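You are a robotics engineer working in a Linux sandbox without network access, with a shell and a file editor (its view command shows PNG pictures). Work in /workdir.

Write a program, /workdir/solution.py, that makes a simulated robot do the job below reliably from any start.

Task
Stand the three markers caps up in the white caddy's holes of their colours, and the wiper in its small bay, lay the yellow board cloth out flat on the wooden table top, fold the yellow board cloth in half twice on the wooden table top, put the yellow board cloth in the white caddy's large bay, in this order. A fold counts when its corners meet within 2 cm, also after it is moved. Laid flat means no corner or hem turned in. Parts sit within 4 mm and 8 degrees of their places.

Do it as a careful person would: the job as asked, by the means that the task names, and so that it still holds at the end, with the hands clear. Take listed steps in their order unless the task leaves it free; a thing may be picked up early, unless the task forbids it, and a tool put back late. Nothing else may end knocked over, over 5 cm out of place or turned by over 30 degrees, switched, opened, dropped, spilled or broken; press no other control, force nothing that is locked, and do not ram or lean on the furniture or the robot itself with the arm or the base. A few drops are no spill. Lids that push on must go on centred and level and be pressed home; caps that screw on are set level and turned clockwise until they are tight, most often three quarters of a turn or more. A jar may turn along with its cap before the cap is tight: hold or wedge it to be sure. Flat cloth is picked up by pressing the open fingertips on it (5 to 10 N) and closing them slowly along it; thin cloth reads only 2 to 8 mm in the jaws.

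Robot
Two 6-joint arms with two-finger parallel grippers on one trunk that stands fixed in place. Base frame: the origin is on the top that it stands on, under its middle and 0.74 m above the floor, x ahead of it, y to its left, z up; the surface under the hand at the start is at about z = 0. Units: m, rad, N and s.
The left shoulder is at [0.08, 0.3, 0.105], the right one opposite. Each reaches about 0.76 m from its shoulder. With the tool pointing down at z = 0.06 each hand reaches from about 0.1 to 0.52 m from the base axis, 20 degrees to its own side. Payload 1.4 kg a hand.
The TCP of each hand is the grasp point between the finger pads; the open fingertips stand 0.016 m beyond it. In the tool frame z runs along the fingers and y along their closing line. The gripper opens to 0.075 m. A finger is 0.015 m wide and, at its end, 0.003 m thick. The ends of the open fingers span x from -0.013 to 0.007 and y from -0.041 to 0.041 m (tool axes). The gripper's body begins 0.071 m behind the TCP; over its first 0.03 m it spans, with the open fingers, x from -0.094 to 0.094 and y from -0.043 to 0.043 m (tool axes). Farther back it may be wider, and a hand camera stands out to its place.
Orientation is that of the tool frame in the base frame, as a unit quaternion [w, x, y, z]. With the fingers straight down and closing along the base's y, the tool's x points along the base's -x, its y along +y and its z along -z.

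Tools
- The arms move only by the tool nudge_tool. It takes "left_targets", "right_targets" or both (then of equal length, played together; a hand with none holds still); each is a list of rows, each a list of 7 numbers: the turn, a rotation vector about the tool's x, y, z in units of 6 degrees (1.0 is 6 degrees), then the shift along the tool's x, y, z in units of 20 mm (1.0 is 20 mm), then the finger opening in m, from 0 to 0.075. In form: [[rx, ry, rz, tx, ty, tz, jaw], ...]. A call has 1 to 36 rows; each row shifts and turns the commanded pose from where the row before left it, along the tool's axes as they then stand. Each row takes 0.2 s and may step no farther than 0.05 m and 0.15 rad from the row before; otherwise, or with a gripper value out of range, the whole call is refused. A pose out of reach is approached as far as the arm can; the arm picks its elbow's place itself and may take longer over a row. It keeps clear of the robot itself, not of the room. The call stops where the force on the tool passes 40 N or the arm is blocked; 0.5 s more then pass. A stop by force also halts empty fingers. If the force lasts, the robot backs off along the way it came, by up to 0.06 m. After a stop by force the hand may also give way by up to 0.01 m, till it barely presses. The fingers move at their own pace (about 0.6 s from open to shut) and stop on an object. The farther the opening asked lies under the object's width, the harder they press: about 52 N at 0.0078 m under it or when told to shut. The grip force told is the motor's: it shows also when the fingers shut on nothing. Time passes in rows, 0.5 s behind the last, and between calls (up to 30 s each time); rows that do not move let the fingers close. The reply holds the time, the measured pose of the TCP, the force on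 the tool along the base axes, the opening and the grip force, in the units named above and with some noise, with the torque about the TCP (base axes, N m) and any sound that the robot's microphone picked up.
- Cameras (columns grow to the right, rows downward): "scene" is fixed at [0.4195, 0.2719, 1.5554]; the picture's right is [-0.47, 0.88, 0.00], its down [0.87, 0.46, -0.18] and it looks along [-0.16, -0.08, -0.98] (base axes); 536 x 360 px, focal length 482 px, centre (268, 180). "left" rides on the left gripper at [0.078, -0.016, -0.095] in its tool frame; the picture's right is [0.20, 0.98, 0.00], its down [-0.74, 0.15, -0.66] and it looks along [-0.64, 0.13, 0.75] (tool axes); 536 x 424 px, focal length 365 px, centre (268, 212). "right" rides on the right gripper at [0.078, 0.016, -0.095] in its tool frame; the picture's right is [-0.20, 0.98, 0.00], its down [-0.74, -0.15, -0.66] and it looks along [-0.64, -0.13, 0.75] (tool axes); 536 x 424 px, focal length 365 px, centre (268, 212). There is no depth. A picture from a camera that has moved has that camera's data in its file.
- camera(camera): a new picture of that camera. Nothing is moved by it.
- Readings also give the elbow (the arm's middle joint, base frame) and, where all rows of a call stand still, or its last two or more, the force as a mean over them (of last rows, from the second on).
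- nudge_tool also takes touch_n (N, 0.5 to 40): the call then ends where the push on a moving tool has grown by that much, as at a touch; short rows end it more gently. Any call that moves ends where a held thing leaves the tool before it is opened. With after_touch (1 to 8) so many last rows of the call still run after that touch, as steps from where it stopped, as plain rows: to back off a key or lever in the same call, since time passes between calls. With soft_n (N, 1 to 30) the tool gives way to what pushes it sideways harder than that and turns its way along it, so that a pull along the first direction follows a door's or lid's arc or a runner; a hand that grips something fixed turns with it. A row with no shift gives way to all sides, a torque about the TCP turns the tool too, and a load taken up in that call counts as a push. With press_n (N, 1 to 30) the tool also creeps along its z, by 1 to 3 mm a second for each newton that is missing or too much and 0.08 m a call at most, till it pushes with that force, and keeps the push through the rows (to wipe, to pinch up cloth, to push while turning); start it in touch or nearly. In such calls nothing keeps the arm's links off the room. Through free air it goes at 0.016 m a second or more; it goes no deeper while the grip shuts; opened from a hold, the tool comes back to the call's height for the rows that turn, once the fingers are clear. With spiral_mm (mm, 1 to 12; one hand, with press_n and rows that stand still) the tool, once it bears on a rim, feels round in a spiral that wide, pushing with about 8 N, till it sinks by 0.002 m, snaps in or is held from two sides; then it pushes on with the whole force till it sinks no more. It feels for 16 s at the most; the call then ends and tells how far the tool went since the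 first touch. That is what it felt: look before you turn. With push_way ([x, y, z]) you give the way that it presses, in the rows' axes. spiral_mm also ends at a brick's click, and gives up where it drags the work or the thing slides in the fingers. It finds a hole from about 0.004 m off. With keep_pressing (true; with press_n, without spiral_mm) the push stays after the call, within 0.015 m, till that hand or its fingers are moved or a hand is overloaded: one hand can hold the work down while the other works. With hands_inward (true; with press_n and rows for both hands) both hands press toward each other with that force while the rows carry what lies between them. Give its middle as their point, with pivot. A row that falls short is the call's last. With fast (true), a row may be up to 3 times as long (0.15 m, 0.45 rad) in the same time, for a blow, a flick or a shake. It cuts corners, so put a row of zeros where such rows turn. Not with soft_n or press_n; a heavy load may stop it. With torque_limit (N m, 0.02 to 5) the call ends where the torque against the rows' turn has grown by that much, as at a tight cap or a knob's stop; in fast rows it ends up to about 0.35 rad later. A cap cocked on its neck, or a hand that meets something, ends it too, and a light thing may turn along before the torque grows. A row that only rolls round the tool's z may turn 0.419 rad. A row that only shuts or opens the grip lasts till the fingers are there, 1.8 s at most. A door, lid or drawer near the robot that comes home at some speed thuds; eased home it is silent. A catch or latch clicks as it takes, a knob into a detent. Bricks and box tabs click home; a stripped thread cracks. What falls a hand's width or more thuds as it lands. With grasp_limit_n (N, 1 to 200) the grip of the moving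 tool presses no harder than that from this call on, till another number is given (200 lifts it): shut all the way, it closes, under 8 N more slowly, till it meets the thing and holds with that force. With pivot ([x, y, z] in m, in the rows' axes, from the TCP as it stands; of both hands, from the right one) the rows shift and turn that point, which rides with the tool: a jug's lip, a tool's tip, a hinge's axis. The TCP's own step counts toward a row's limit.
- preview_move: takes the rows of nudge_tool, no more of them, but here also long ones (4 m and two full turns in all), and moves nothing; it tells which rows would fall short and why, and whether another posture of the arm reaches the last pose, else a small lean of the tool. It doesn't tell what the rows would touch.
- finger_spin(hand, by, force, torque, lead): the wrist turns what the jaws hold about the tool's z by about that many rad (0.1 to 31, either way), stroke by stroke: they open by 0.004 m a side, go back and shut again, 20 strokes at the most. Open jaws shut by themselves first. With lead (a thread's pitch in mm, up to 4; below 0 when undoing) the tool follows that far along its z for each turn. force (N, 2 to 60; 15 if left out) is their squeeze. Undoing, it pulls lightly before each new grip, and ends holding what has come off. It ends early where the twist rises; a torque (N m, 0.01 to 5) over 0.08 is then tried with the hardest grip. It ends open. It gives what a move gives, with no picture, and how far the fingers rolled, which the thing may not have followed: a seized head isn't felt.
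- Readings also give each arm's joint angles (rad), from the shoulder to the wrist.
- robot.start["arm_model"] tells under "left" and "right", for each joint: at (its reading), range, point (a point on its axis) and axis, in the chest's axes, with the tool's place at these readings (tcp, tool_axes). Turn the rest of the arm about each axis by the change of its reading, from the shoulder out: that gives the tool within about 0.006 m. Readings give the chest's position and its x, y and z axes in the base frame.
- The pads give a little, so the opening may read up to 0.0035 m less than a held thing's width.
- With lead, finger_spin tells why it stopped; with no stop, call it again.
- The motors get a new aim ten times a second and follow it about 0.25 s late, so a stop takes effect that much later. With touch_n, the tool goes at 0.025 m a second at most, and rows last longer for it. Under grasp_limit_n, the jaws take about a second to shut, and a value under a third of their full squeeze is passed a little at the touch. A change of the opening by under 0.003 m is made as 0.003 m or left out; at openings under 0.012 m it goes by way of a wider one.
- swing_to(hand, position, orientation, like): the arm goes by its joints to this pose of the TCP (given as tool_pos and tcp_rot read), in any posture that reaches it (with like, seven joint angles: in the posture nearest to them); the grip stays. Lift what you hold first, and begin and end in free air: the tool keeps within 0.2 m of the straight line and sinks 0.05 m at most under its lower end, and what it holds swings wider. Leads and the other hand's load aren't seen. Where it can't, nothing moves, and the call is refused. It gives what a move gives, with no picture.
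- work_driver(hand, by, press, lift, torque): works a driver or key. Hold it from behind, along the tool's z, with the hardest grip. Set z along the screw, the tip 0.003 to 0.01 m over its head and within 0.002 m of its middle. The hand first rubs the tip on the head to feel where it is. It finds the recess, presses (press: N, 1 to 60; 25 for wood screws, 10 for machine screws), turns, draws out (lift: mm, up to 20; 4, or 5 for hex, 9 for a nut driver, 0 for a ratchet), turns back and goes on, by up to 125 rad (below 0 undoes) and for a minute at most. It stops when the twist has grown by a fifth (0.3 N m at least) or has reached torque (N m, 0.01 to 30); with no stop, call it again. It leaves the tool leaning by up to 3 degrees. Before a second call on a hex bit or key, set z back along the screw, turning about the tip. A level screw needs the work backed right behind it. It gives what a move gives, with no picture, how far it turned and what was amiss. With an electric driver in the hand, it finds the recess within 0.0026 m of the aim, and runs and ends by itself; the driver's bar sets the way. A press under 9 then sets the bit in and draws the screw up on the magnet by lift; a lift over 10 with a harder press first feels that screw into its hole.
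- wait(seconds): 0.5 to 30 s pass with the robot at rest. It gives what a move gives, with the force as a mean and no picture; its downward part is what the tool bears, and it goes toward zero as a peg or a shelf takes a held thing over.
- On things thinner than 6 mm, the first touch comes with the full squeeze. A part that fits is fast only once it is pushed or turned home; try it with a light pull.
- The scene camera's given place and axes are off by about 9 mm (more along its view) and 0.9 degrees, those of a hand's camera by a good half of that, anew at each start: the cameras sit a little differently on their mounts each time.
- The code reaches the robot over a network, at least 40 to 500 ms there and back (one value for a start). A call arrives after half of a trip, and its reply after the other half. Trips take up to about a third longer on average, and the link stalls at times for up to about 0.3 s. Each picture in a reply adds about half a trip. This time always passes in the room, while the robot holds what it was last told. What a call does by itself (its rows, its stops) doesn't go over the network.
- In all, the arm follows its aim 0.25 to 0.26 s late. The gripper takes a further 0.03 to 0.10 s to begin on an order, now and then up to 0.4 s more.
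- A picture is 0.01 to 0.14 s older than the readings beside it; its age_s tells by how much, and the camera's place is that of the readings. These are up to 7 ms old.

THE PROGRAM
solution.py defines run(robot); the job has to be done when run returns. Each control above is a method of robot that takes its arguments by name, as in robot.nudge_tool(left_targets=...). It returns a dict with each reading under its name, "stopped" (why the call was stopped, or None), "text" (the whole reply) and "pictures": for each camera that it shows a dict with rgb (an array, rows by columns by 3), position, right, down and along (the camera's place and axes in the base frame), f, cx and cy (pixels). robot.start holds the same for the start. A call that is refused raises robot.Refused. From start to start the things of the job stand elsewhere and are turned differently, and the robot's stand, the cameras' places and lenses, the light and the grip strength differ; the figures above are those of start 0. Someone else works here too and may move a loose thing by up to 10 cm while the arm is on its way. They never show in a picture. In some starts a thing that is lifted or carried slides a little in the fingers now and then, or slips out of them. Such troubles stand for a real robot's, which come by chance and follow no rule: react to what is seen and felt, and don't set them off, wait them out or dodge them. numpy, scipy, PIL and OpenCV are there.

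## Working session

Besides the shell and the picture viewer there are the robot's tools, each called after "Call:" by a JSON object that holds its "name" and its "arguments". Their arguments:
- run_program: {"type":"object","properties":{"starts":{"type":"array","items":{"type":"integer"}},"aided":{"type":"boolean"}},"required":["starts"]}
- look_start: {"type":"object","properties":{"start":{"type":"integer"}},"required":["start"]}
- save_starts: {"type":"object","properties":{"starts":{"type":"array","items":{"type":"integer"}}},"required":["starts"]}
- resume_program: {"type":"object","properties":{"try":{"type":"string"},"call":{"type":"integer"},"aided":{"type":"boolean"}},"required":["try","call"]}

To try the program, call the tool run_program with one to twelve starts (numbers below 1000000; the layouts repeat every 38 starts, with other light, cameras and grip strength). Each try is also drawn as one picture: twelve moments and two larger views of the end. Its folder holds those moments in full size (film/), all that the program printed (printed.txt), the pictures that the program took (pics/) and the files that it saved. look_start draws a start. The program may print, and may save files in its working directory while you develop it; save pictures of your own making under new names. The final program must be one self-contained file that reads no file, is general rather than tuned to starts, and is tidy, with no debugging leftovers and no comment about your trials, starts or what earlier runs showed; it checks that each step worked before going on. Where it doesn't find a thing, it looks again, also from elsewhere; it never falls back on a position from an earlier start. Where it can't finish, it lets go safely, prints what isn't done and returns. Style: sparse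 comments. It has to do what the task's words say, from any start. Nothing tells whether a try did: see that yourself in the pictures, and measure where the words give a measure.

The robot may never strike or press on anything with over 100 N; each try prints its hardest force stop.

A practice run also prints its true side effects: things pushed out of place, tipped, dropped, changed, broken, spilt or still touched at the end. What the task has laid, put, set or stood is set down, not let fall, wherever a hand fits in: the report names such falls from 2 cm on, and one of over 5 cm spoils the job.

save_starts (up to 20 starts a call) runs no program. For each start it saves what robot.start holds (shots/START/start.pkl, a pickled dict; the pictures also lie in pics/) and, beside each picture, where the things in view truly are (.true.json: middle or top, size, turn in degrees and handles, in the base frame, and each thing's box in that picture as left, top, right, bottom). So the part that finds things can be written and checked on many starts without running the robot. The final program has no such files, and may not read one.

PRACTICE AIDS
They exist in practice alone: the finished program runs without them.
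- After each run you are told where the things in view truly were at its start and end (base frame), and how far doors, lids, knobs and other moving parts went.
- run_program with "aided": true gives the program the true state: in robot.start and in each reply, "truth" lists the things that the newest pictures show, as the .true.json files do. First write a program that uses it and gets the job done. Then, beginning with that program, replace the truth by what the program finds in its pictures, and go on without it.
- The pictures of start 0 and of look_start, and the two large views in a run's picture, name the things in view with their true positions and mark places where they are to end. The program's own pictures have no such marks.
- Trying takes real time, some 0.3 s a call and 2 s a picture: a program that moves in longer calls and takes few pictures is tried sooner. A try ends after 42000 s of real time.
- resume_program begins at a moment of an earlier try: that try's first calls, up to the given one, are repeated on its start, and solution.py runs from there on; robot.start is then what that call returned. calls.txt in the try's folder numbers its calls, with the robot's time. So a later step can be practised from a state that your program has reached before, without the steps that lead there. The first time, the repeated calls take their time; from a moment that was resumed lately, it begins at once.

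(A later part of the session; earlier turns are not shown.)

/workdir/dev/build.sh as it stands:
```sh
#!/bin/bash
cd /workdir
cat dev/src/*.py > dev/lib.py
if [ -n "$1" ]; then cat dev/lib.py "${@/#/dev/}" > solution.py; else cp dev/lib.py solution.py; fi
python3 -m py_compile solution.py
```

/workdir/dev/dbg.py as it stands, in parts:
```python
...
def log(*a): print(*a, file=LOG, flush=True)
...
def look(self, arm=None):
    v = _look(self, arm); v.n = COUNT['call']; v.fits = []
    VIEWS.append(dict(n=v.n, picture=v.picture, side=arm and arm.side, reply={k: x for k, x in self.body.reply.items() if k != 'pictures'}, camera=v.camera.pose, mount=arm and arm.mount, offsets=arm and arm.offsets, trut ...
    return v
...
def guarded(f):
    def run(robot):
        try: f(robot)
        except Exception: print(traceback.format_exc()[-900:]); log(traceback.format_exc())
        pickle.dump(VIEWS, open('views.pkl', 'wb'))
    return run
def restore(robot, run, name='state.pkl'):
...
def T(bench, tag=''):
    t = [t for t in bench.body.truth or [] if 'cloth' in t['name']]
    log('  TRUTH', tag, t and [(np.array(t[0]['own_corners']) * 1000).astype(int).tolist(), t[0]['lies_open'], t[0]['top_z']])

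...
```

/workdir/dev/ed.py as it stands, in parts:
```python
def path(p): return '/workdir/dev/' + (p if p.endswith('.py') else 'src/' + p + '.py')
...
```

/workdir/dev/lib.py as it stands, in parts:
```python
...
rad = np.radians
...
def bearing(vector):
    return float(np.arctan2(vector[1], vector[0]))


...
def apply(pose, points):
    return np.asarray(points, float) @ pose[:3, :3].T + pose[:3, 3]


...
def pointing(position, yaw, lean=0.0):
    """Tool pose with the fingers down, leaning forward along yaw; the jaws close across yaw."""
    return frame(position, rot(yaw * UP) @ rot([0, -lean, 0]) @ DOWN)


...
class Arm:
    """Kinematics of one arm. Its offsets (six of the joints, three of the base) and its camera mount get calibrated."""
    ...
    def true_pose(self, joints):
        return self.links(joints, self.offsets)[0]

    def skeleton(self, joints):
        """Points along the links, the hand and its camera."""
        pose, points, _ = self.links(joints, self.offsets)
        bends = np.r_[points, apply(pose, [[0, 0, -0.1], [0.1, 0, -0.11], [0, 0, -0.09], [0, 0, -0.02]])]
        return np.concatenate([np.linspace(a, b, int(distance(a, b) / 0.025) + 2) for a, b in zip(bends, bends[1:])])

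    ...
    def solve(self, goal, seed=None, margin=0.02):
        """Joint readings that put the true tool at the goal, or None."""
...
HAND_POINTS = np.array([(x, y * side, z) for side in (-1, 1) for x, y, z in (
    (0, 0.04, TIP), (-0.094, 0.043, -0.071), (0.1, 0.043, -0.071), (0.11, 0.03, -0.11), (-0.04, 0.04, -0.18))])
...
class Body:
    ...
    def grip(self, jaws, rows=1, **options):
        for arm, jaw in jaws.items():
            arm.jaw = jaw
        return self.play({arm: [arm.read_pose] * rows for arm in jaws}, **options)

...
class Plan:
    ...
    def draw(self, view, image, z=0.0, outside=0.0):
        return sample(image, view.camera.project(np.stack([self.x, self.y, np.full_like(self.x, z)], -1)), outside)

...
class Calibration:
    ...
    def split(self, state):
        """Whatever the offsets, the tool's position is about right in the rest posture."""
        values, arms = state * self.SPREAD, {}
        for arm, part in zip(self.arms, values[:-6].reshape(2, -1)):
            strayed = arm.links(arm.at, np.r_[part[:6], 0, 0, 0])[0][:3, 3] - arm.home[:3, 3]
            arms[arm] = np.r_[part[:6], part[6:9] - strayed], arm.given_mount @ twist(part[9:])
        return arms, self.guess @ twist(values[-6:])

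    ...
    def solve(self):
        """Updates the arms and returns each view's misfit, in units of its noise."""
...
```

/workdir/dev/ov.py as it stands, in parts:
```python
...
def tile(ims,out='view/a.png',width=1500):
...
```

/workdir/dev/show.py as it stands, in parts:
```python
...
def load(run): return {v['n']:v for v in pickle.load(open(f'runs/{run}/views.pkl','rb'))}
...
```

View /workdir/view/a.png

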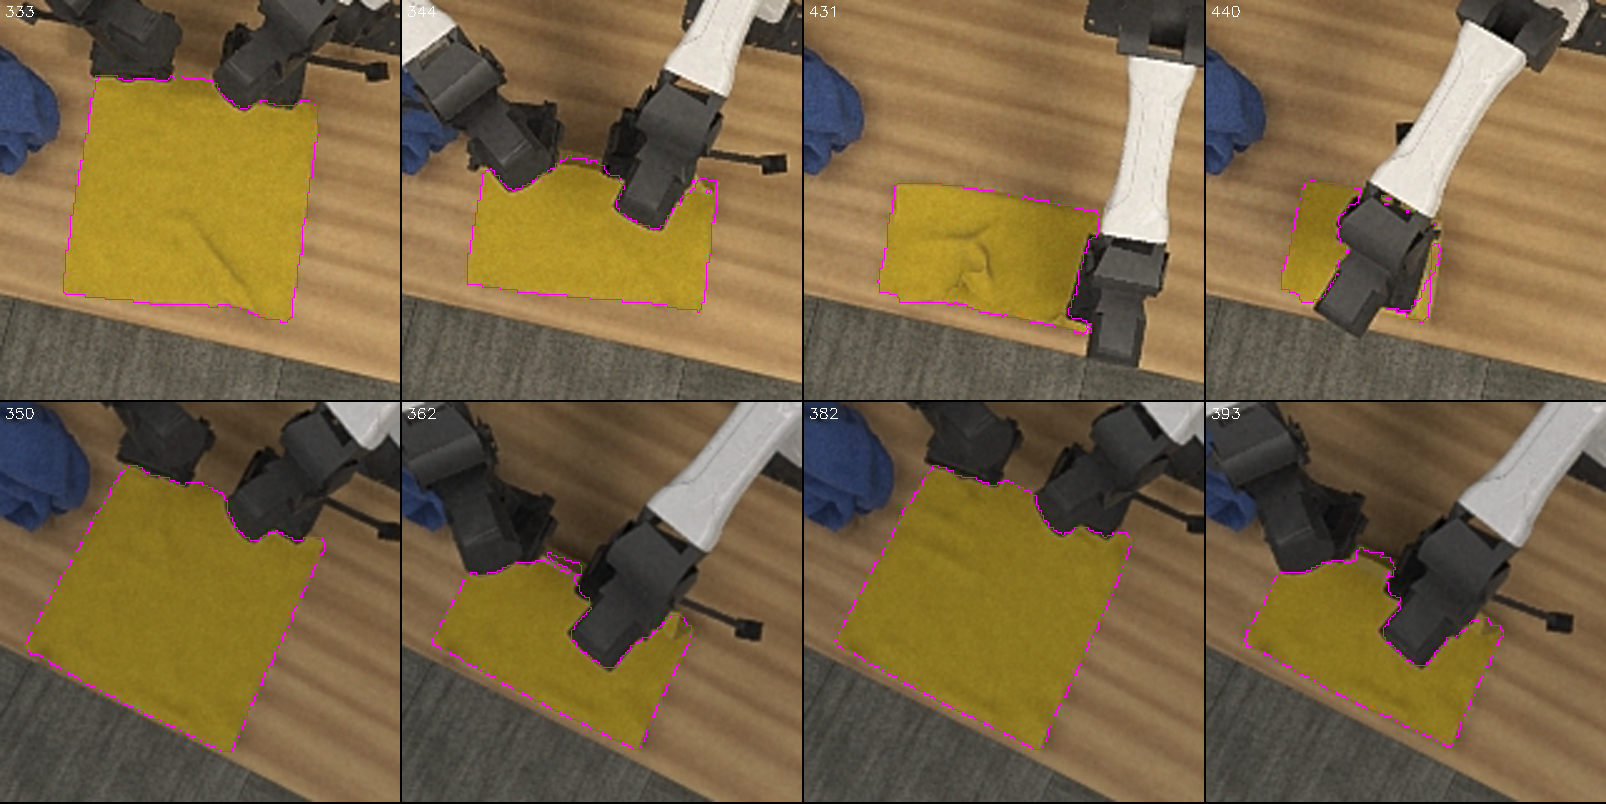

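```bash
cd /workdir; for s in 47 49 50 51 54 55; do echo "#### $s"; awk '/== unfurl/{n++} n==1' runs/058_start$s/log.txt | grep -v "camera\|miss\|sight" | awk '/TRUTH high/{p=1} p' | grep "TRUTH\|hanging\|close\|!!" | sed 's/, /,/g' | cut -c1-120 | head -26; done
```

```text
#### 47
  TRUTH high [[[314,101,291],[390,170,224],[305,90,374],[342,107,536]],0.14,0.581]
  hanging [359,122,211] ([348,145,215],35)
  hanging [348,145,215] ([363,136,215],41)
  hanging [388,172,220] ([390,172,223],42)
  TRUTH hang [[[318,112,290],[386,183,225],[307,95,372],[343,108,535]],0.13,0.581]
  close_on [390,173,221] 9
  closed_on 9 75
  hanging [390,173,221] ([502,108,243],40)
  hanging [479,108,243] ([537,-8,258],41)
  hanging [326,2,217] ([337,-5,205],20)
  !! catch the right hand cannot reach [ 0.36 -0.12  0.24]
  TRUTH measured [[[208,105,1],[318,98,1],[275,140,11],[210,112,23]],0.24,0.059]
#### 49
  TRUTH high [[[360,151,303],[390,147,249],[358,103,382],[323,111,508]],0.13,0.58]
  hanging [356,120,208] ([350,132,234],44)
  hanging [350,132,234] ([367,122,237],42)
  hanging [389,153,243] ([385,153,246],26)
  TRUTH hang [[[350,153,303],[381,151,248],[356,104,381],[323,111,507]],0.14,0.58]
  close_on [386,151,243] 109
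  closed_on 109 75
  hanging [386,151,243] ([385,152,243],43)
  hanging [385,152,243] ([384,152,244],44)
  hanging [385,153,244] ([387,151,243],43)
  hanging [389,154,244] ([381,154,245],28)
  TRUTH hang [[[347,154,303],[376,150,248],[353,104,381],[323,110,507]],0.14,0.579]
  close_on [383,150,244] 74
  closed_on 74 75
  hanging [383,150,244] ([386,148,244],44)
  hanging [386,148,244] ([386,148,244],44)
  hanging [385,147,243] ([385,147,243],44)
  hanging [385,147,243] ([382,147,245],30)
  TRUTH hang [[[348,155,303],[378,148,248],[353,104,381],[322,110,507]],0.13,0.58]
  close_on [383,146,243] 109
  closed_on 109 75
  hanging [383,146,243] ([384,145,244],43)
  hanging [384,145,244] ([385,143,243],43)
  hanging [382,141,243] ([384,140,242],43)
  hanging [386,143,243] ([386,143,245],30)
  TRUTH hang [[[347,156,303],[381,146,248],[353,103,381],[322,110,508]],0.13,0.58]
#### 50
  TRUTH high [[[372,149,303],[377,151,250],[353,99,383],[318,115,510]],0.13,0.578]
  hanging [354,124,207] ([351,130,240],46)
  hanging [351,130,240] ([366,121,244],36)
  hanging [383,146,248] ([381,146,249],11)
  TRUTH hang [[[376,147,303],[379,146,249],[355,100,383],[319,116,509]],0.13,0.578]
  close_on [381,145,248] 105
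  closed_on 105 75
  hanging [381,145,248] ([372,150,247],29)
  hanging [372,150,247] ([372,150,246],47)
  hanging [372,150,247] ([376,148,246],38)
  hanging [379,153,247] ([378,153,248],15)
  TRUTH hang [[[372,137,301],[376,151,248],[354,101,382],[318,115,509]],0.14,0.578]
  close_on [378,152,247] 70
  closed_on 70 75
  hanging [378,152,247] ([374,154,246],42)
  hanging [374,154,246] ([375,151,246],47)
  hanging [371,149,246] ([377,146,245],42)
  hanging [383,155,247] ([378,154,248],22)
  TRUTH hang [[[371,132,300],[375,149,247],[355,96,383],[317,114,510]],0.14,0.578]
  close_on [379,152,247] 110
  closed_on 110 75
  hanging [379,152,247] ([378,152,245],44)
  hanging [378,152,245] ([377,154,246],47)
  hanging [380,155,245] ([380,155,245],45)
  hanging [381,156,246] ([379,156,246],27)
  TRUTH hang [[[378,125,299],[377,153,246],[354,102,382],[316,114,510]],0.15,0.578]
#### 51
  TRUTH high [[[354,145,300],[382,144,244],[351,104,376],[335,109,502]],0.13,0.575]
  hanging [360,118,203] ([354,130,236],47)
  hanging [354,130,236] ([365,123,239],40)
  hanging [377,143,242] ([379,143,243],21)
  TRUTH hang [[[359,150,301],[378,150,246],[356,109,375],[335,109,502]],0.13,0.575]
  close_on [378,144,243] 109
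  closed_on 109 75
  hanging [378,144,243] ([379,143,242],41)
  hanging [379,143,242] ([377,147,242],46)
  hanging [382,150,243] ([380,151,243],42)
  hanging [379,148,243] ([381,148,243],23)
  TRUTH hang [[[354,153,301],[379,152,245],[355,106,376],[335,110,502]],0.13,0.576]
  close_on [381,149,243] 74
  closed_on 74 75
  hanging [381,149,243] ([403,137,245],31)
  hanging [403,137,245] ([410,125,242],48)
  hanging [389,115,241] ([361,131,237],30)
  hanging [348,98,233] ([380,101,234],15)
  hanging [369,113,236] ([361,117,235],30)
  TRUTH hang [[[379,132,297],[374,144,240],[349,122,375],[348,128,492]],0.13,0.573]
  close_on [372,114,236] 109
  closed_on 109 75
  hanging [372,114,236] ([365,128,239],49)
  hanging [365,128,239] ([369,126,236],39)
  hanging [373,133,238] ([376,133,237],14)
  TRUTH hang [[[380,137,297],[375,142,240],[348,110,377],[347,124,492]],0.13,0.573]
#### 54
  TRUTH high [[[339,123,294],[384,136,238],[403,68,384],[335,91,501]],0.12,0.575]
  hanging [360,119,204] ([352,137,232],44)
  hanging [352,137,232] ([367,128,233],46)
  hanging [386,156,237] ([386,156,233],41)
  TRUTH hang [[[334,118,295],[381,159,238],[407,68,386],[335,91,501]],0.12,0.575]
  close_on [386,155,236] 9
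  closed_on 109 75
  hanging [386,155,236] ([380,159,236],47)
  hanging [380,159,236] ([382,154,238],39)
  hanging [376,152,236] ([379,150,235],46)
  hanging [383,155,237] ([384,155,233],41)
  TRUTH hang [[[335,116,295],[379,159,239],[408,68,386],[336,90,502]],0.12,0.575]
  close_on [384,156,236] 9
  closed_on 19 75
  hanging [384,156,236] ([386,154,236],46)
  hanging [386,154,236] ([387,152,239],41)
  hanging [384,151,237] ([384,151,236],46)
  hanging [385,151,237] ([389,152,234],38)
  TRUTH hang [[[338,119,295],[384,156,239],[408,68,386],[336,89,502]],0.12,0.576]
  close_on [388,154,236] 109
  closed_on 109 75
  hanging [388,154,236] ([381,158,237],47)
  hanging [381,158,237] ([383,153,240],42)
  hanging [376,150,237] ([379,148,236],47)
  hanging [382,152,238] ([387,152,234],40)
  TRUTH hang [[[339,118,295],[382,157,239],[410,68,386],[337,88,502]],0.12,0.576]
#### 55
  TRUTH high [[[312,132,293],[342,132,211],[416,146,374],[345,127,560]],0.14,0.583]
  hanging [354,125,213] ([354,124,207],42)
  hanging [354,124,207] ([357,123,207],44)
  hanging [360,127,208] ([357,127,209],31)
  TRUTH hang [[[318,130,292],[354,128,210],[421,156,376],[345,127,560]],0.14,0.583]
  close_on [358,126,208] 110
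  closed_on 110 75
  hanging [358,126,208] ([345,133,208],42)
  hanging [345,133,208] ([345,132,208],44)
  hanging [344,132,208] ([344,132,207],44)
  hanging [345,132,208] ([345,132,208],28)
  TRUTH hang [[[322,124,290],[342,135,210],[417,126,375],[344,127,560]],0.15,0.583]
  close_on [345,133,208] 75
  closed_on 75 74
  hanging [345,133,208] ([347,132,207],45)
  hanging [347,132,207] ([350,125,208],41)
  hanging [341,122,206] ([346,119,206],45)
  hanging [350,126,207] ([351,126,208],32)
  TRUTH hang [[[324,120,290],[347,128,210],[420,145,375],[344,127,561]],0.14,0.583]
  close_on [350,126,207] 110
  closed_on 110 75
  hanging [350,126,207] ([334,135,206],42)
  hanging [334,135,206] ([334,135,207],45)
  hanging [334,135,206] ([337,133,206],44)
  hanging [340,138,207] ([340,138,208],28)
  TRUTH hang [[[325,117,289],[336,140,209],[416,123,374],[344,127,561]],0.14,0.582]
```

```bash
cd /workdir; for s in 46 47 48 49 50 51 52 53 54 55 56; do echo "#### $s"; grep -v "camera\|miss\|sight" runs/058_start$s/log.txt | awk '/close_on/{p=1; printf "%s | ", $0; next} /closed_on/{p=0; print ""} p{ if ($3=="r4") printf "%s ", $0}' | sed 's/  */ /g; s/roll[-0-9.]*//g' | cut -c1-170; done
```

```text
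#### 46
 close_on [355, 127, 207] 109 | 167 t324.5 r4 [353.4 126. 214. ] w32.2 g56 f0  
 close_on [349, 127, 206] 9 | 180 t348.0 r4 [344.9 127.4 214.3] w0.0 g44 f0  
 close_on [402, 125, 205] 109 | 193 t379.8 r4 [399.9 124.4 211.9] w1.7 g29 f0  
#### 47
 close_on [390, 173, 221] 9 | 197 t290.9 r4 [387.9 174.9 230.5] w31.7 g50 f0  
 close_on [351, 159, 289] 9 | 237 t354.9 r4 [348.9 156.4 297.6] w1.7 g50 f0  
 close_on [293, 129, 248] 79 | 290 t437.5 r4 [277.8 33.9 271.2] w74.9 g0 f2  292 t446.9 r4 [291. 126.6 253.8] w1.7 g50 f-1  
#### 48
 close_on [395, 154, 249] 109 | 170 t324.5 r4 [394.4 153. 260.2] w1.8 g56 f0  
#### 49
 close_on [386, 151, 243] 109 | 148 t236.1 r4 [385. 149.4 246.6] w32.2 g52 f1  
 close_on [383, 150, 244] 74 | 161 t257.4 r4 [381.7 147.3 251.5] w0.0 g4 f-0  
 close_on [383, 146, 243] 109 | 174 t273.9 r4 [382.8 146.6 246.7] w32.2 g52 f1  
 close_on [386, 143, 243] 9 | 187 t292.4 r4 [382.9 143. 253.5] w0.0 g40 f1  
 close_on [357, 138, 276] 10 | 223 t355.2 r4 [354.4 137.1 284. ] w3.0 g18 f-0  
 close_on [360, 75, 201] 75 | 277 t429.6 r4 [357.9 72.7 206.8] w1.6 g49 f0  
#### 50
 close_on [381, 145, 248] 105 | 248 t430.4 r4 [381.7 144.3 253.7] w32.3 g51 f2  
 close_on [378, 152, 247] 70 | 261 t451.8 r4 [377. 149.5 254.8] w30.8 g51 f-0  
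 close_on [379, 152, 247] 110 | 274 t471.6 r4 [378.5 152. 252.2] w31.6 g52 f1  
 close_on [379, 154, 246] 75 | 287 t493.1 r4 [377.3 152.6 251.9] w31.9 g51 f0  
 close_on [294, 148, 270] 84 | 321 t550.6 r4 [282.7 51.7 291.4] w75.0 g0 f1  323 t555.9 r4 [295.4 144.8 276.1] w1.5 g48 f-0  
#### 51
 close_on [378, 144, 243] 109 | 157 t243.6 r4 [378.1 145.1 248.2] w32.3 g60 f1  
 close_on [381, 149, 243] 74 | 170 t261.2 r4 [377.8 146.4 250.5] w0.0 g46 f-0  
 close_on [372, 114, 236] 109 | 185 t281.1 r4 [373.4 111.3 243.1] w32.0 g60 f-0  
 close_on [376, 136, 238] 74 | 196 t302.4 r4 [374.2 132.8 246.8] w32.0 g60 f0  
 close_on [408, 135, 339] 9 | 239 t377.9 r4 [405.8 134.1 347.6] w19.8 g58 f1  
 close_on [387, 121, 334] 109 | 252 t394.6 r4 [384.5 117.9 343.4] w0.3 g56 f0  
 close_on [387, 127, 334] 9 | 265 t417.3 r4 [383.5 126. 342.3] w9.0 g18 f0  
 close_on [379, 125, 334] 109 | 278 t442.5 r4 [380.6 126.9 337.5] w1.3 g0 f1  
 close_on [319, 84, 246] 109 | 315 t494.4 r4 [317.5 83.4 252.1] w0.0 g46 f2  
 close_on [323, 119, 252] 9 | 328 t519.0 r4 [320.5 119.9 257.1] w1.9 g49 f1  
#### 52
 close_on [398, 107, 228] 29 | 197 t340.7 r4 [397.3 107.4 235.9] w0.0 g29 f1  
 close_on [390, 80, 225] 64 | 210 t366.4 r4 [387.2 77.9 232.7] w1.8 g36 f0  
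 close_on [371, 133, 221] 9 | 317 t552.3 r4 [370.5 133.5 229.6] w1.8 g42 f-0  
#### 53
 close_on [353, 125, 213] 10 | 175 t262.1 r4 [349.8 124. 220.2] w0.0 g42 f-0  
 close_on [380, 120, 215] 80 | 188 t280.2 r4 [376.8 117.4 218.1] w1.9 g47 f0  
 close_on [406, 119, 255] 109 | 510 t705.0 r4 [404.5 121.3 261.5] w2.2 g7 f-0  
#### 54
 close_on [386, 155, 236] 9 | 143 t241.4 r4 [384.4 154.2 242.8] w32.1 g52 f-0  
 close_on [384, 156, 236] 9 | 156 t266.5 r4 [380.2 155.1 245. ] w16.8 g48 f-0  
 close_on [388, 154, 236] 109 | 169 t288.5 r4 [386.6 153. 245.6] w32.3 g52 f0  
 close_on [385, 155, 237] 9 | 182 t308.4 r4 [380.6 154. 243.6] w16.8 g52 f1  
 close_on [402, 155, 231] 74 | 219 t365.1 r4 [400.6 154.6 239.9] w31.5 g52 f-0  
 close_on [403, 159, 231] 109 | 232 t381.6 r4 [402.6 156.4 237.8] w0.0 g40 f-1  
 close_on [390, 158, 230] 74 | 245 t400.2 r4 [387.4 155.5 238. ] w2.1 g16 f-1  
 close_on [329, 112, 233] 9 | 302 t489.1 r4 [325.7 111.9 238.8] w1.7 g52 f0  
#### 55
 close_on [358, 126, 208] 110 | 345 t502.2 r4 [357.8 124.9 215.4] w32.2 g51 f-0  
 close_on [345, 133, 208] 75 | 358 t522.5 r4 [344. 130.8 214.4] w0.0 g40 f0  
 close_on [350, 126, 207] 110 | 371 t540.3 r4 [349.5 125.4 213.4] w32.2 g51 f0  
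 close_on [340, 138, 207] 75 | 384 t560.1 r4 [338.9 135.9 213.7] w0.0 g34 f-0  
 close_on [315, 163, 200] 10 | 423 t630.3 r4 [312.5 162.9 207.1] w0.0 g39 f-1  
 close_on [316, 163, 200] 55 | 436 t654.5 r4 [312.7 162. 206.8] w0.9 g6 f-0  
 close_on [316, 163, 202] 10 | 449 t674.4 r4 [314.2 164.2 209. ] w1.6 g48 f0  
#### 56
 close_on [409, 89, 219] 54 | 153 t256.4 r4 [406.4 87. 225.3] w1.5 g54 f0  
 close_on [310, 145, 253] 10 | 333 t520.4 r4 [306.1 143.3 258.8] w8.8 g56 f0  
 close_on [308, 150, 254] 45 | 346 t540.0 r4 [304.9 148. 261.6] w0.0 g42 f0  
 close_on [307, 150, 254] 10 | 359 t564.0 r4 [305.2 149.9 259.3] w2.7 g7 f-1  
```

```bash
cd /workdir; grep -n "camera right\|close_on\|closed_on\|hanging" runs/058_start50/log.txt | sed -n '/hanging/,$p' | head -24 | cut -c1-90; sed -n '/close_on/,/closed_on/p' runs/058_start50/log.txt | head -9 | cut -c1-150; ls runs/058_start50 | head -30
```

```text
495:  hanging [354, 124, 207] ([351, 130, 240], 46)
497:243 camera right
498:  hanging [351, 130, 240] ([366, 121, 244], 36)
500:245 camera right
501:  hanging [383, 146, 248] ([381, 146, 249], 11)
503:  close_on [381, 145, 248] 105
509:  closed_on 105 75
511:252 camera right
512:  hanging [381, 145, 248] ([372, 150, 247], 29)
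514:254 camera right
515:  hanging [372, 150, 247] ([372, 150, 246], 47)
517:256 camera right
518:  hanging [372, 150, 247] ([376, 148, 246], 38)
520:258 camera right
521:  hanging [379, 153, 247] ([378, 153, 248], 15)
523:  close_on [378, 152, 247] 70
529:  closed_on 70 75
531:265 camera right
532:  hanging [378, 152, 247] ([374, 154, 246], 42)
534:267 camera right
535:  hanging [374, 154, 246] ([375, 151, 246], 47)
537:269 camera right
538:  hanging [371, 149, 246] ([377, 146, 245], 42)
540:271 camera right
  close_on [381, 145, 248] 105
246 t425.5 r1 [408.2  49.3 271.5] w75.0 g0 f2 roll-0.4   
247 t428.0 r8 [381.  143.2 253.5] w75.0 g0 f0 roll0.3   
248 t430.4 r4 [381.7 144.3 253.7] w32.3 g51 f2 roll0.0   
249 t432.2 r1 [381.9 144.4 253.2] w75.0 g0 f-1 roll0.2   
250 t434.1 r5 [406.5  54.4 264.2] w75.0 g0 f-1 roll1.0   
  closed_on 105 75
  close_on [378, 152, 247] 70
259 t447.1 r6 [346.4  59.8 268.1] w75.0 g0 f1 roll0.2   
calls.txt
film
film.png
log.txt
pics
printed.txt
solution.py
stage150.pkl
stage154.pkl
stage165.pkl
stage168.pkl
stage170.pkl
stage177.pkl
stage212.pkl
stage218.pkl
stage228.pkl
stage27.pkl
stage291.pkl
stage301.pkl
stage34.pkl
stage341.pkl
stage356.pkl
stage366.pkl
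stage379.pkl
stage390.pkl
stage397.pkl
stage408.pkl
stage419.pkl
stage425.pkl
stage426.pkl
```

```bash
cd /workdir; cat > dev/t53.py <<'E'
import sys; sys.path.insert(0,'dev'); from show import *
ims=[]
for run,ns in (('058_start50',(241,243,245)),('058_start54',(136,138,140)),('058_start55',(338,340,342))):
    Vs=load(run)
    for n in ns:
        n=min((k for k in Vs if Vs[k]['side']=='right'),key=lambda k:abs(k-n)); ims.append(draw(Vs[n],1.0))
tile(ims,width=1620)
E
python3 dev/t53.py
```

```text
(no output)
```

View /workdir/view/a.png

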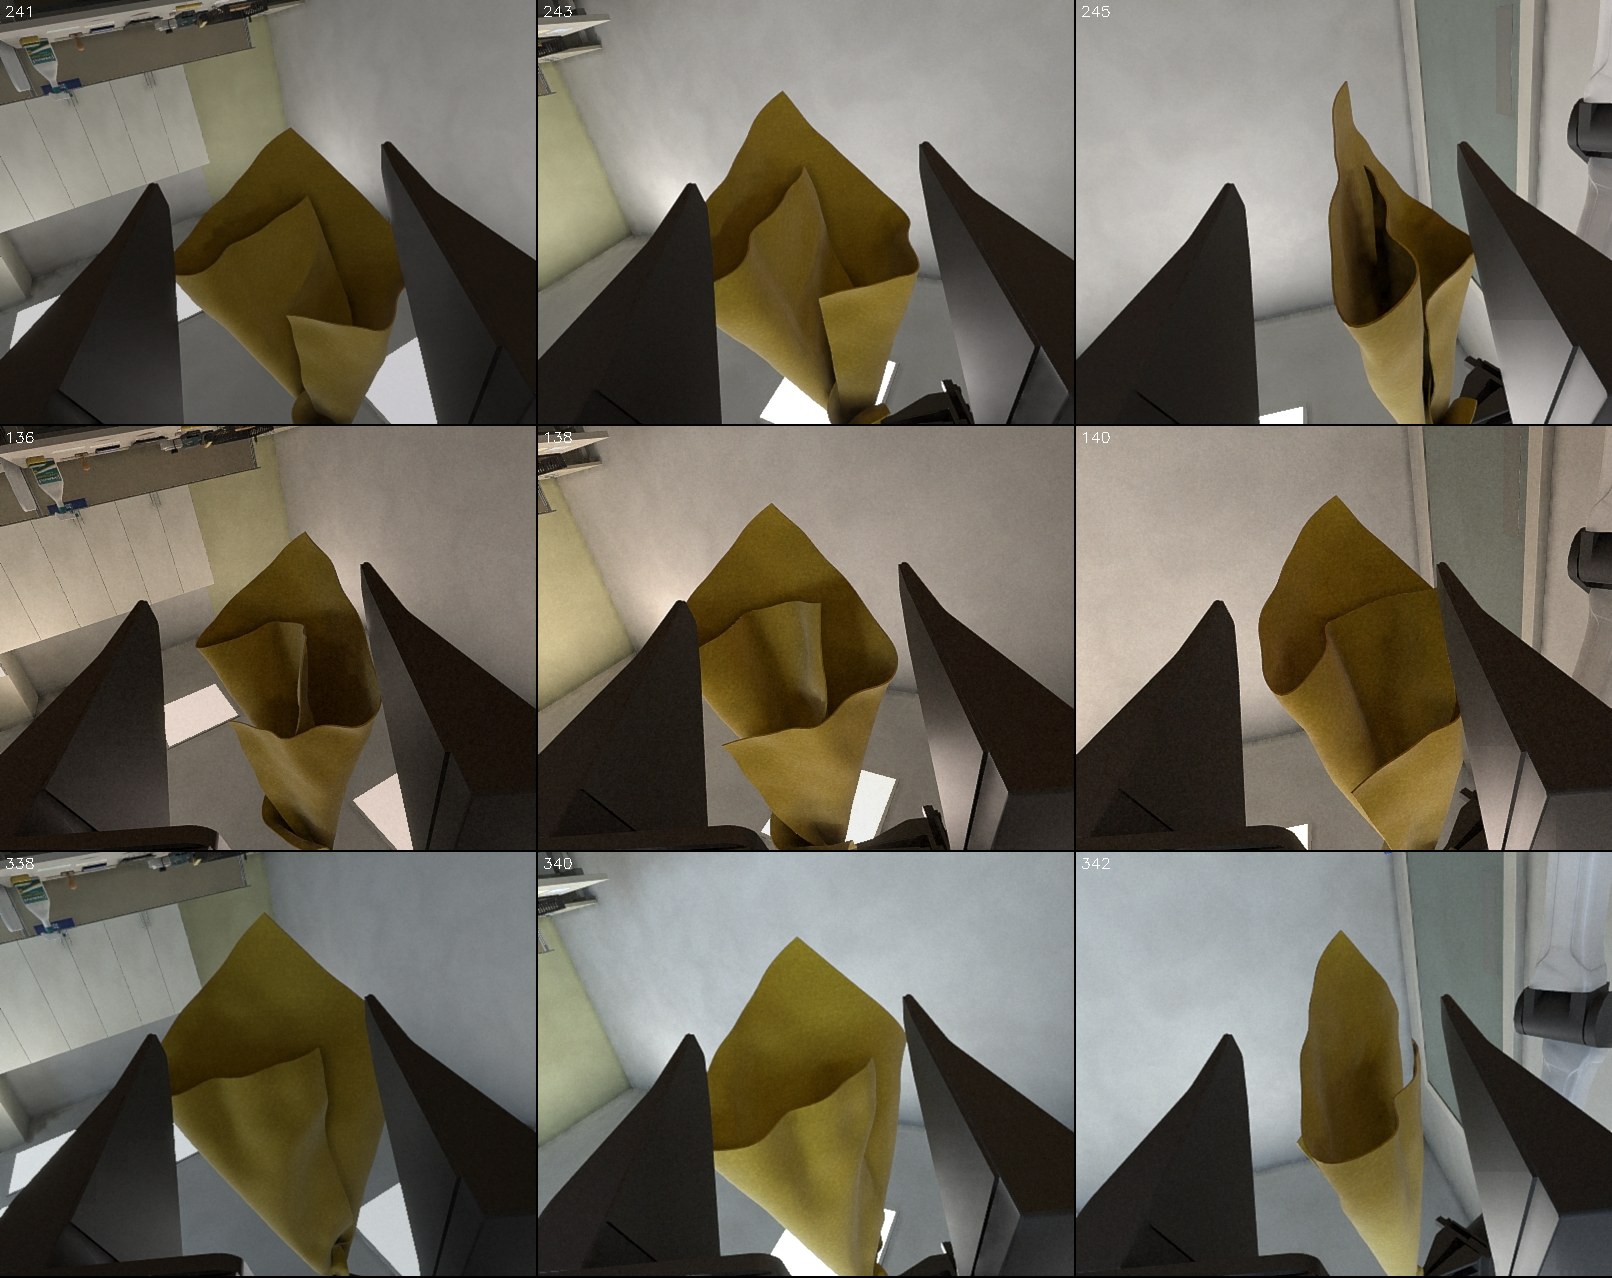

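```bash
cd /workdir; cat dev/cn.sh; dev/cn.sh 058_start49 147; ls runs/058_start49/state*.pkl | tr '\n' ' '; sed -n '/close_on/,/closed_on/p' runs/058_start49/log.txt | head -7 | cut -c1-150
cat > dev/exp_c13.py <<'E'
def run(robot):
    import glob
    st = max(int(f.split('state')[-1][:-4]) for f in glob.glob('/workdir/runs/058_start49/state*.pkl') if int(f.split('state')[-1][:-4]) < 147)
    bench = restore(robot, '058_start49', 'state%d.pkl' % st); body, L, R = bench.body, bench.left, bench.right
    L.jaw, R.jaw = 0.0, 0.075
    bench.look(R)
    for jaw in (0.055, 0.042, 0.034, 0.026, 0.016, 0.0):
        body.grip({R: jaw}, 2); bench.look(R); T(bench)
    bench.look(L); log(body.reply['text'][:600])
run = guarded(run)
E
dev/build.sh dbg.py dbgc.py exp_c13.py
```

```text
#!/bin/bash
# cn.sh run mycall : the tool's call number for my logged call (preview_move is not counted in my log)
grep -v preview_move /workdir/runs/$1/calls.txt | sed -n "$2p"; grep -m1 "^$2 " /workdir/runs/$1/log.txt | cut -c1-60
150 233.4 s nudge_tool
147 t233.4 r8 [384.8 148.9 250.9] w75.0 g0 f3 roll-0.1   
runs/058_start49/state106.pkl runs/058_start49/state113.pkl runs/058_start49/state127.pkl runs/058_start49/state191.pkl runs/058_start49/state203.pkl runs/058_start49/state243.pkl runs/058_start49/state257.pkl runs/058_start49/state27.pkl runs/058_start49/state293.pkl runs/058_start49/state34.pkl runs/058_start49/state395.pkl runs/058_start49/state405.pkl runs/058_start49/state423.pkl runs/058_start49/state433.pkl runs/058_start49/state444.pkl runs/058_start49/state52.pkl runs/058_start49/state528.pkl runs/058_start49/state531.pkl runs/058_start49/state532.pkl runs/058_start49/state59.pkl runs/058_start49/state70.pkl runs/058_start49/state80.pkl runs/058_start49/state90.pkl runs/058_start49/state97.pkl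   close_on [386, 151, 243] 109
146 t231.1 r3 [421.7  56.9 266. ] w75.0 g0 f-2 roll0.0   
147 t233.4 r8 [384.8 148.9 250.9] w75.0 g0 f3 roll-0.1   
148 t236.1 r4 [385.  149.4 246.6] w32.2 g52 f1 roll0.4   
149 t237.2 r1 [384.8 149.6 246.6] w74.8 g0 f0 roll0.4   
150 t238.8 r5 [417.4  60.3 267.5] w74.8 g0 f-2 roll-0.2   
  closed_on 109 75
```

Call:
{"name": "resume_program", "arguments": {"try": "058_start49", "call": 150, "aided": true}}

```text
start 49: the program ran to its end; ended at 242 s after 15 calls; force stops 0; side effects: board cloth is still touched; picture: runs/059_start49/film.png
truly, at the start (base frame, m): red board marker middle [0.397, 0.256, 0.01], turned 131.0 degrees; green board marker middle [0.404, 0.385, 0.01], turned 85.0 degrees; blue board marker middle [0.383, 0.433, 0.01], turned 93.0 degrees; orange board wiper middle [0.331, 0.498, 0.015], turned 173.0 degrees; yellow board cloth middle [0.189, 0.436, 0.018], its own corners [[0.189, 0.353, 0.001], [0.083, 0.466, 0.002], [0.147, 0.486, 0.019], [0.291, 0.414, 0.001]], 29% lying open; wooden table top top [0.151, 0.035, 0.0], turned 90.0 degrees; white caddy's large bay top [0.36, 0.665, 0.005], turned 90.0 degrees; blue t-shirt middle [0.267, -0.162, 0.025], its own corners (two of the hem, then the upper outer ends) [[0.353, -0.161, 0.002], [0.269, -0.129, 0.014], [0.29, -0.261, 0.001], [0.283, -0.088, 0.001]], the middle of its top edge [0.201, -0.249, 0.003], 19% lying open; folded blue t-shirt middle [0.315, -0.532, 0.031], turned 91.0 degrees; folded blue t-shirt middle [0.307, -0.537, 0.01], turned 89.0 degrees; white caddy middle [0.303, 0.665, 0.025], turned 90.0 degrees
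truly, at the end (base frame, m): red board marker middle [0.173, 0.607, 0.072], turned 3.0 degrees; green board marker middle [0.173, 0.666, 0.072], turned -1.0 degrees; blue board marker middle [0.173, 0.726, 0.072], turned 5.0 degrees; orange board wiper middle [0.231, 0.667, 0.02], turned -90.0 degrees; yellow board cloth middle [0.359, 0.139, 0.421], its own corners [[0.336, 0.167, 0.307], [0.378, 0.167, 0.249], [0.353, 0.104, 0.382], [0.323, 0.111, 0.507]], 13% lying open; wooden table top top [0.151, 0.035, 0.0], turned 90.0 degrees; white caddy's large bay top [0.36, 0.665, 0.005], turned 90.0 degrees; blue t-shirt middle [0.267, -0.162, 0.025], its own corners (two of the hem, then the upper outer ends) [[0.353, -0.161, 0.002], [0.269, -0.129, 0.014], [0.29, -0.261, 0.001], [0.283, -0.088, 0.001]], the middle of its top edge [0.201, -0.249, 0.003], 19% lying open
```

```bash
cd /workdir; cat runs/059_start49/log.txt | cut -c1-200; python3 dev/show.py 059_start49 0.75 $(grep "camera" runs/059_start49/log.txt | grep -o "^[0-9]* camera" | cut -d' ' -f1)
```

```text
1 t234.4 {'seconds': 0.5}  
129 camera right
130 t235.7 r2 [385.  149.5 248.4] w55.0 g0 f1 roll0.1   
131 camera right
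  TRUTH  [[[356, 170, 307], [384, 165, 251], [358, 108, 381], [324, 112, 506]], 0.13, 0.58]
132 t237.2 r2 [385.1 149.6 248.9] w41.6 g0 f1 roll0.0   
133 camera right
  TRUTH  [[[354, 169, 307], [383, 168, 251], [357, 106, 382], [324, 111, 506]], 0.12, 0.58]
134 t238.4 r2 [385.2 149.6 248.9] w32.6 g5 f0 roll-0.0   
135 camera right
  TRUTH  [[[344, 168, 307], [381, 167, 250], [357, 106, 382], [324, 112, 507]], 0.13, 0.579]
136 t239.5 r2 [385.3 149.9 247.3] w32.0 g52 f0 roll0.1   
137 camera right
  TRUTH  [[[334, 164, 307], [378, 167, 249], [354, 104, 382], [323, 111, 507]], 0.13, 0.579]
138 t240.6 r2 [385.2 149.9 247.3] w32.0 g53 f2 roll0.1   
139 camera right
  TRUTH  [[[336, 167, 308], [379, 167, 249], [354, 104, 382], [323, 111, 507]], 0.13, 0.579]
140 t241.6 r2 [385.2 149.9 247.3] w32.0 g52 f1 roll0.1   
141 camera right
  TRUTH  [[[336, 167, 308], [379, 167, 249], [354, 104, 382], [323, 111, 507]], 0.13, 0.579]
142 camera left
clock: 241.6
left_tool_pos: [0.3384, 0.1324, 0.5597]
left_tcp_rot: [0.666, 0.192, 0.698, -0.182]
left_wrist_force: [0.9, -0.4, 0.4]
left_mean force: [0.27, 0.35, 0.73]
left_torque: [-0.08, 0.05, 0.03]
left_width: 0.0024
left_grasp_force: 52.3
left_joint angles: [0.548, 0.044, 0.0, 0.419, 1.155, 1.583, -0.002]
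left_elbow: [0.0871, 0.284, 0.3691]
right_tool_pos: [0.3859, 0.1582, 0.2515]
right_tcp_rot: [-0.387, 0.632, -0.438, -0.51]
right_wrist_force: [1.6, 1.4, 0.9]
right_mean force: [1.41, 0.54, 0.68]
right_torque: [-0.02, 0.03, 0.05]
right_width: 0.032
right_grasp_force: 51.7
right_joint angle
```

View /workdir/view/a.png

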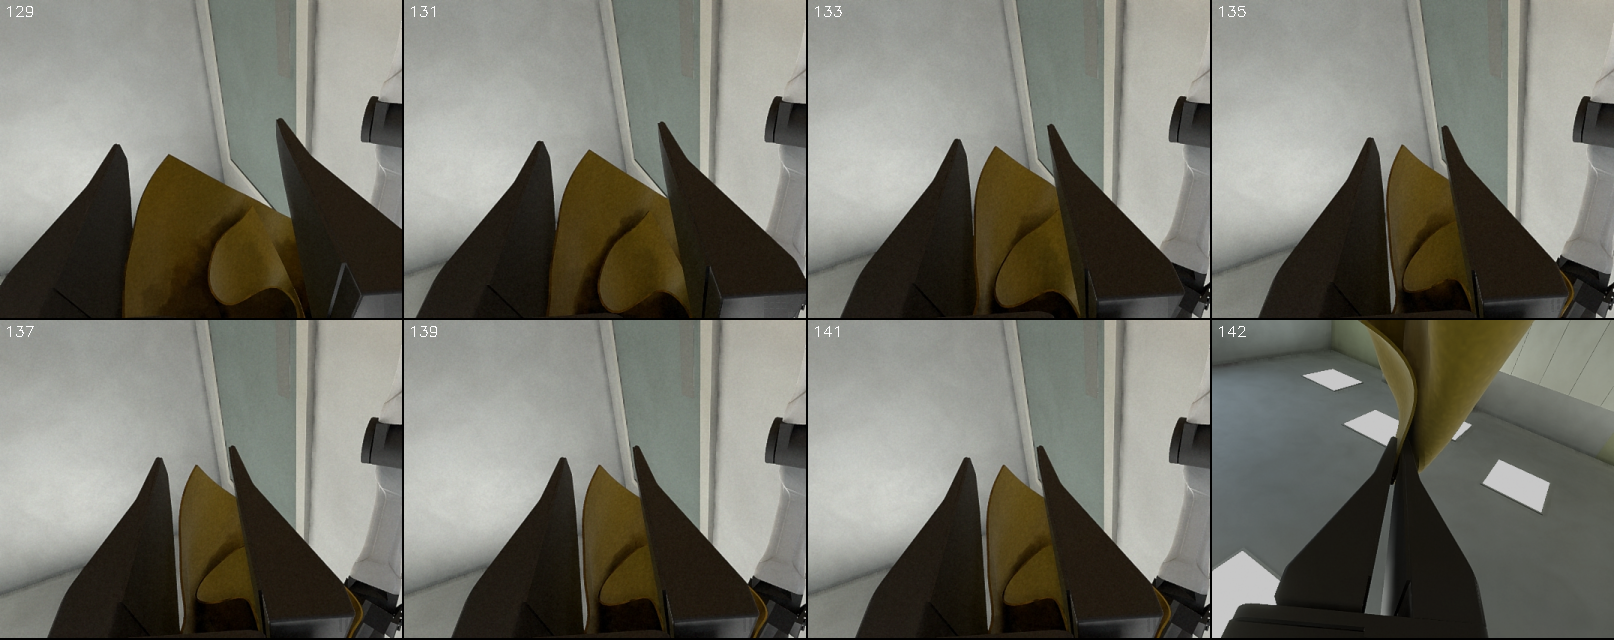

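```bash
cd /workdir; cat > dev/t54.py <<'E'
import sys,pickle; sys.path.insert(0,'dev'); from lib import *
st=pickle.load(open('runs/058_start49/start.pkl','rb')); R=Arm('right',st); L=Arm('left',st)
print(np.degrees(R.limits).round()); print(R.points.round(3), R.home[:3,3].round(3))
for tip in ([.36,.12,.22],[.36,.12,.28],[.30,.05,.25],[.36,.0,.25],[.45,.05,.25],[.30,.12,.34]):
    tip=np.array(tip); out=bearing(tip-R.base); print(tip)
    for turn in (-40,0,40):
        row=[]
        for lean in (90,105,120,135,150,165,180):
            P=pointing(tip,out+rad(turn),rad(lean)); q=R.solve(P,margin=.05)
            if q is None:
                q=R.solve(P,[out*R.axes[0,2],0.8,1.2,-1,1.57,0],margin=.05)
            row.append('--' if q is None else '%d(z%d,%d)'%(lean,R.skeleton(q)[12:,2].min()*1000,apply(R.true_pose(q),HAND_POINTS)[:,2].min()*1000))
        print('  ',turn,row)
for top in ([.36,.12,.56],[.36,.12,.60],[.36,.12,.64],[.30,.12,.6],[.30,.12,.64],[.30,.05,.6],[.3,.05,.56],[.25,.1,.62]):
    top=np.array(top)
    for lean in range(60,140,3):
        if L.solve(pointing(top,bearing(top-L.base),rad(lean)),margin=.06) is not None: print(top,lean); break
E
python3 dev/t54.py
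```

```text
[[-148.  173.]
 [ -88.  118.]
 [   2.  175.]
 [ -88.   88.]
 [   2.  178.]
 [-118.  118.]]
[[ 0.06  -0.3    0.064]
 [ 0.08  -0.3    0.105]
 [ 0.195 -0.299  0.343]
 [ 0.446 -0.297  0.361]
 [ 0.484 -0.297  0.286]
 [ 0.444 -0.297  0.252]] [ 0.397 -0.297  0.122]
[0.36 0.12 0.22]
   -40 ['90(z119,109)', '105(z94,85)', '--', '--', '--', '--', '--']
   0 ['90(z119,109)', '105(z94,85)', '--', '--', '--', '--', '--']
   40 ['90(z119,109)', '105(z94,85)', '--', '--', '--', '--', '--']
[0.36 0.12 0.28]
   -40 ['90(z179,169)', '105(z154,145)', '--', '--', '--', '--', '--']
   0 ['90(z179,169)', '105(z154,145)', '120(z138,129)', '--', '--', '--', '--']
   40 ['90(z179,169)', '105(z154,145)', '--', '--', '--', '--', '--']
[0.3  0.05 0.25]
   -40 ['90(z150,140)', '105(z124,115)', '--', '--', '--', '--', '--']
   0 ['90(z149,139)', '105(z124,115)', '--', '--', '--', '--', '--']
   40 ['90(z150,140)', '105(z124,115)', '--', '--', '--', '--', '--']
[0.36 0.   0.25]
   -40 ['90(z150,140)', '105(z124,115)', '--', '--', '--', '--', '--']
   0 ['90(z149,139)', '105(z124,115)', '--', '--', '--', '--', '--']
   40 ['90(z150,140)', '105(z124,115)', '--', '--', '--', '--', '--']
[0.45 0.05 0.25]
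   -40 ['90(z149,139)', '105(z124,115)', '--', '--', '--', '--', '--']
   0 ['90(z149,139)', '105(z124,115)', '--', '--', '--', '--', '--']
   40 ['90(z149,139)', '105(z124,115)', '--', '--', '--', '--', '--']
[0.3  0.12 0.34]
   -40 ['90(z239,229)', '105(z214,205)', '--', '--', '--', '--', '--']
   0 ['90(z239,229)', '105(z214,205)', '120(z198,189)', '--', '--', '--', '--']
   40 ['90(z239,229)', '105(z214,205)', '--', '--', '--', '--', '--']
[0.36 0.12 0.56] 90
[0.36 0.12 0.6 ] 99
[0.36 0.12 0.64] 108
[0.3  0.12 0.6 ] 96
[0.3  0.12 0.64] 108
[0.3  0.05 0.6 ] 99
[0.3  0.05 0.56] 90
[0.25 0.1  0.62] 102
```

```bash
cd /workdir; python3 dev/tops.py 1.45 058_start50:300-999 058_start54:280-999 058_start53:190-330 058_start49:280-420 2>&1 | tail -3
```

```text
(no output)
```

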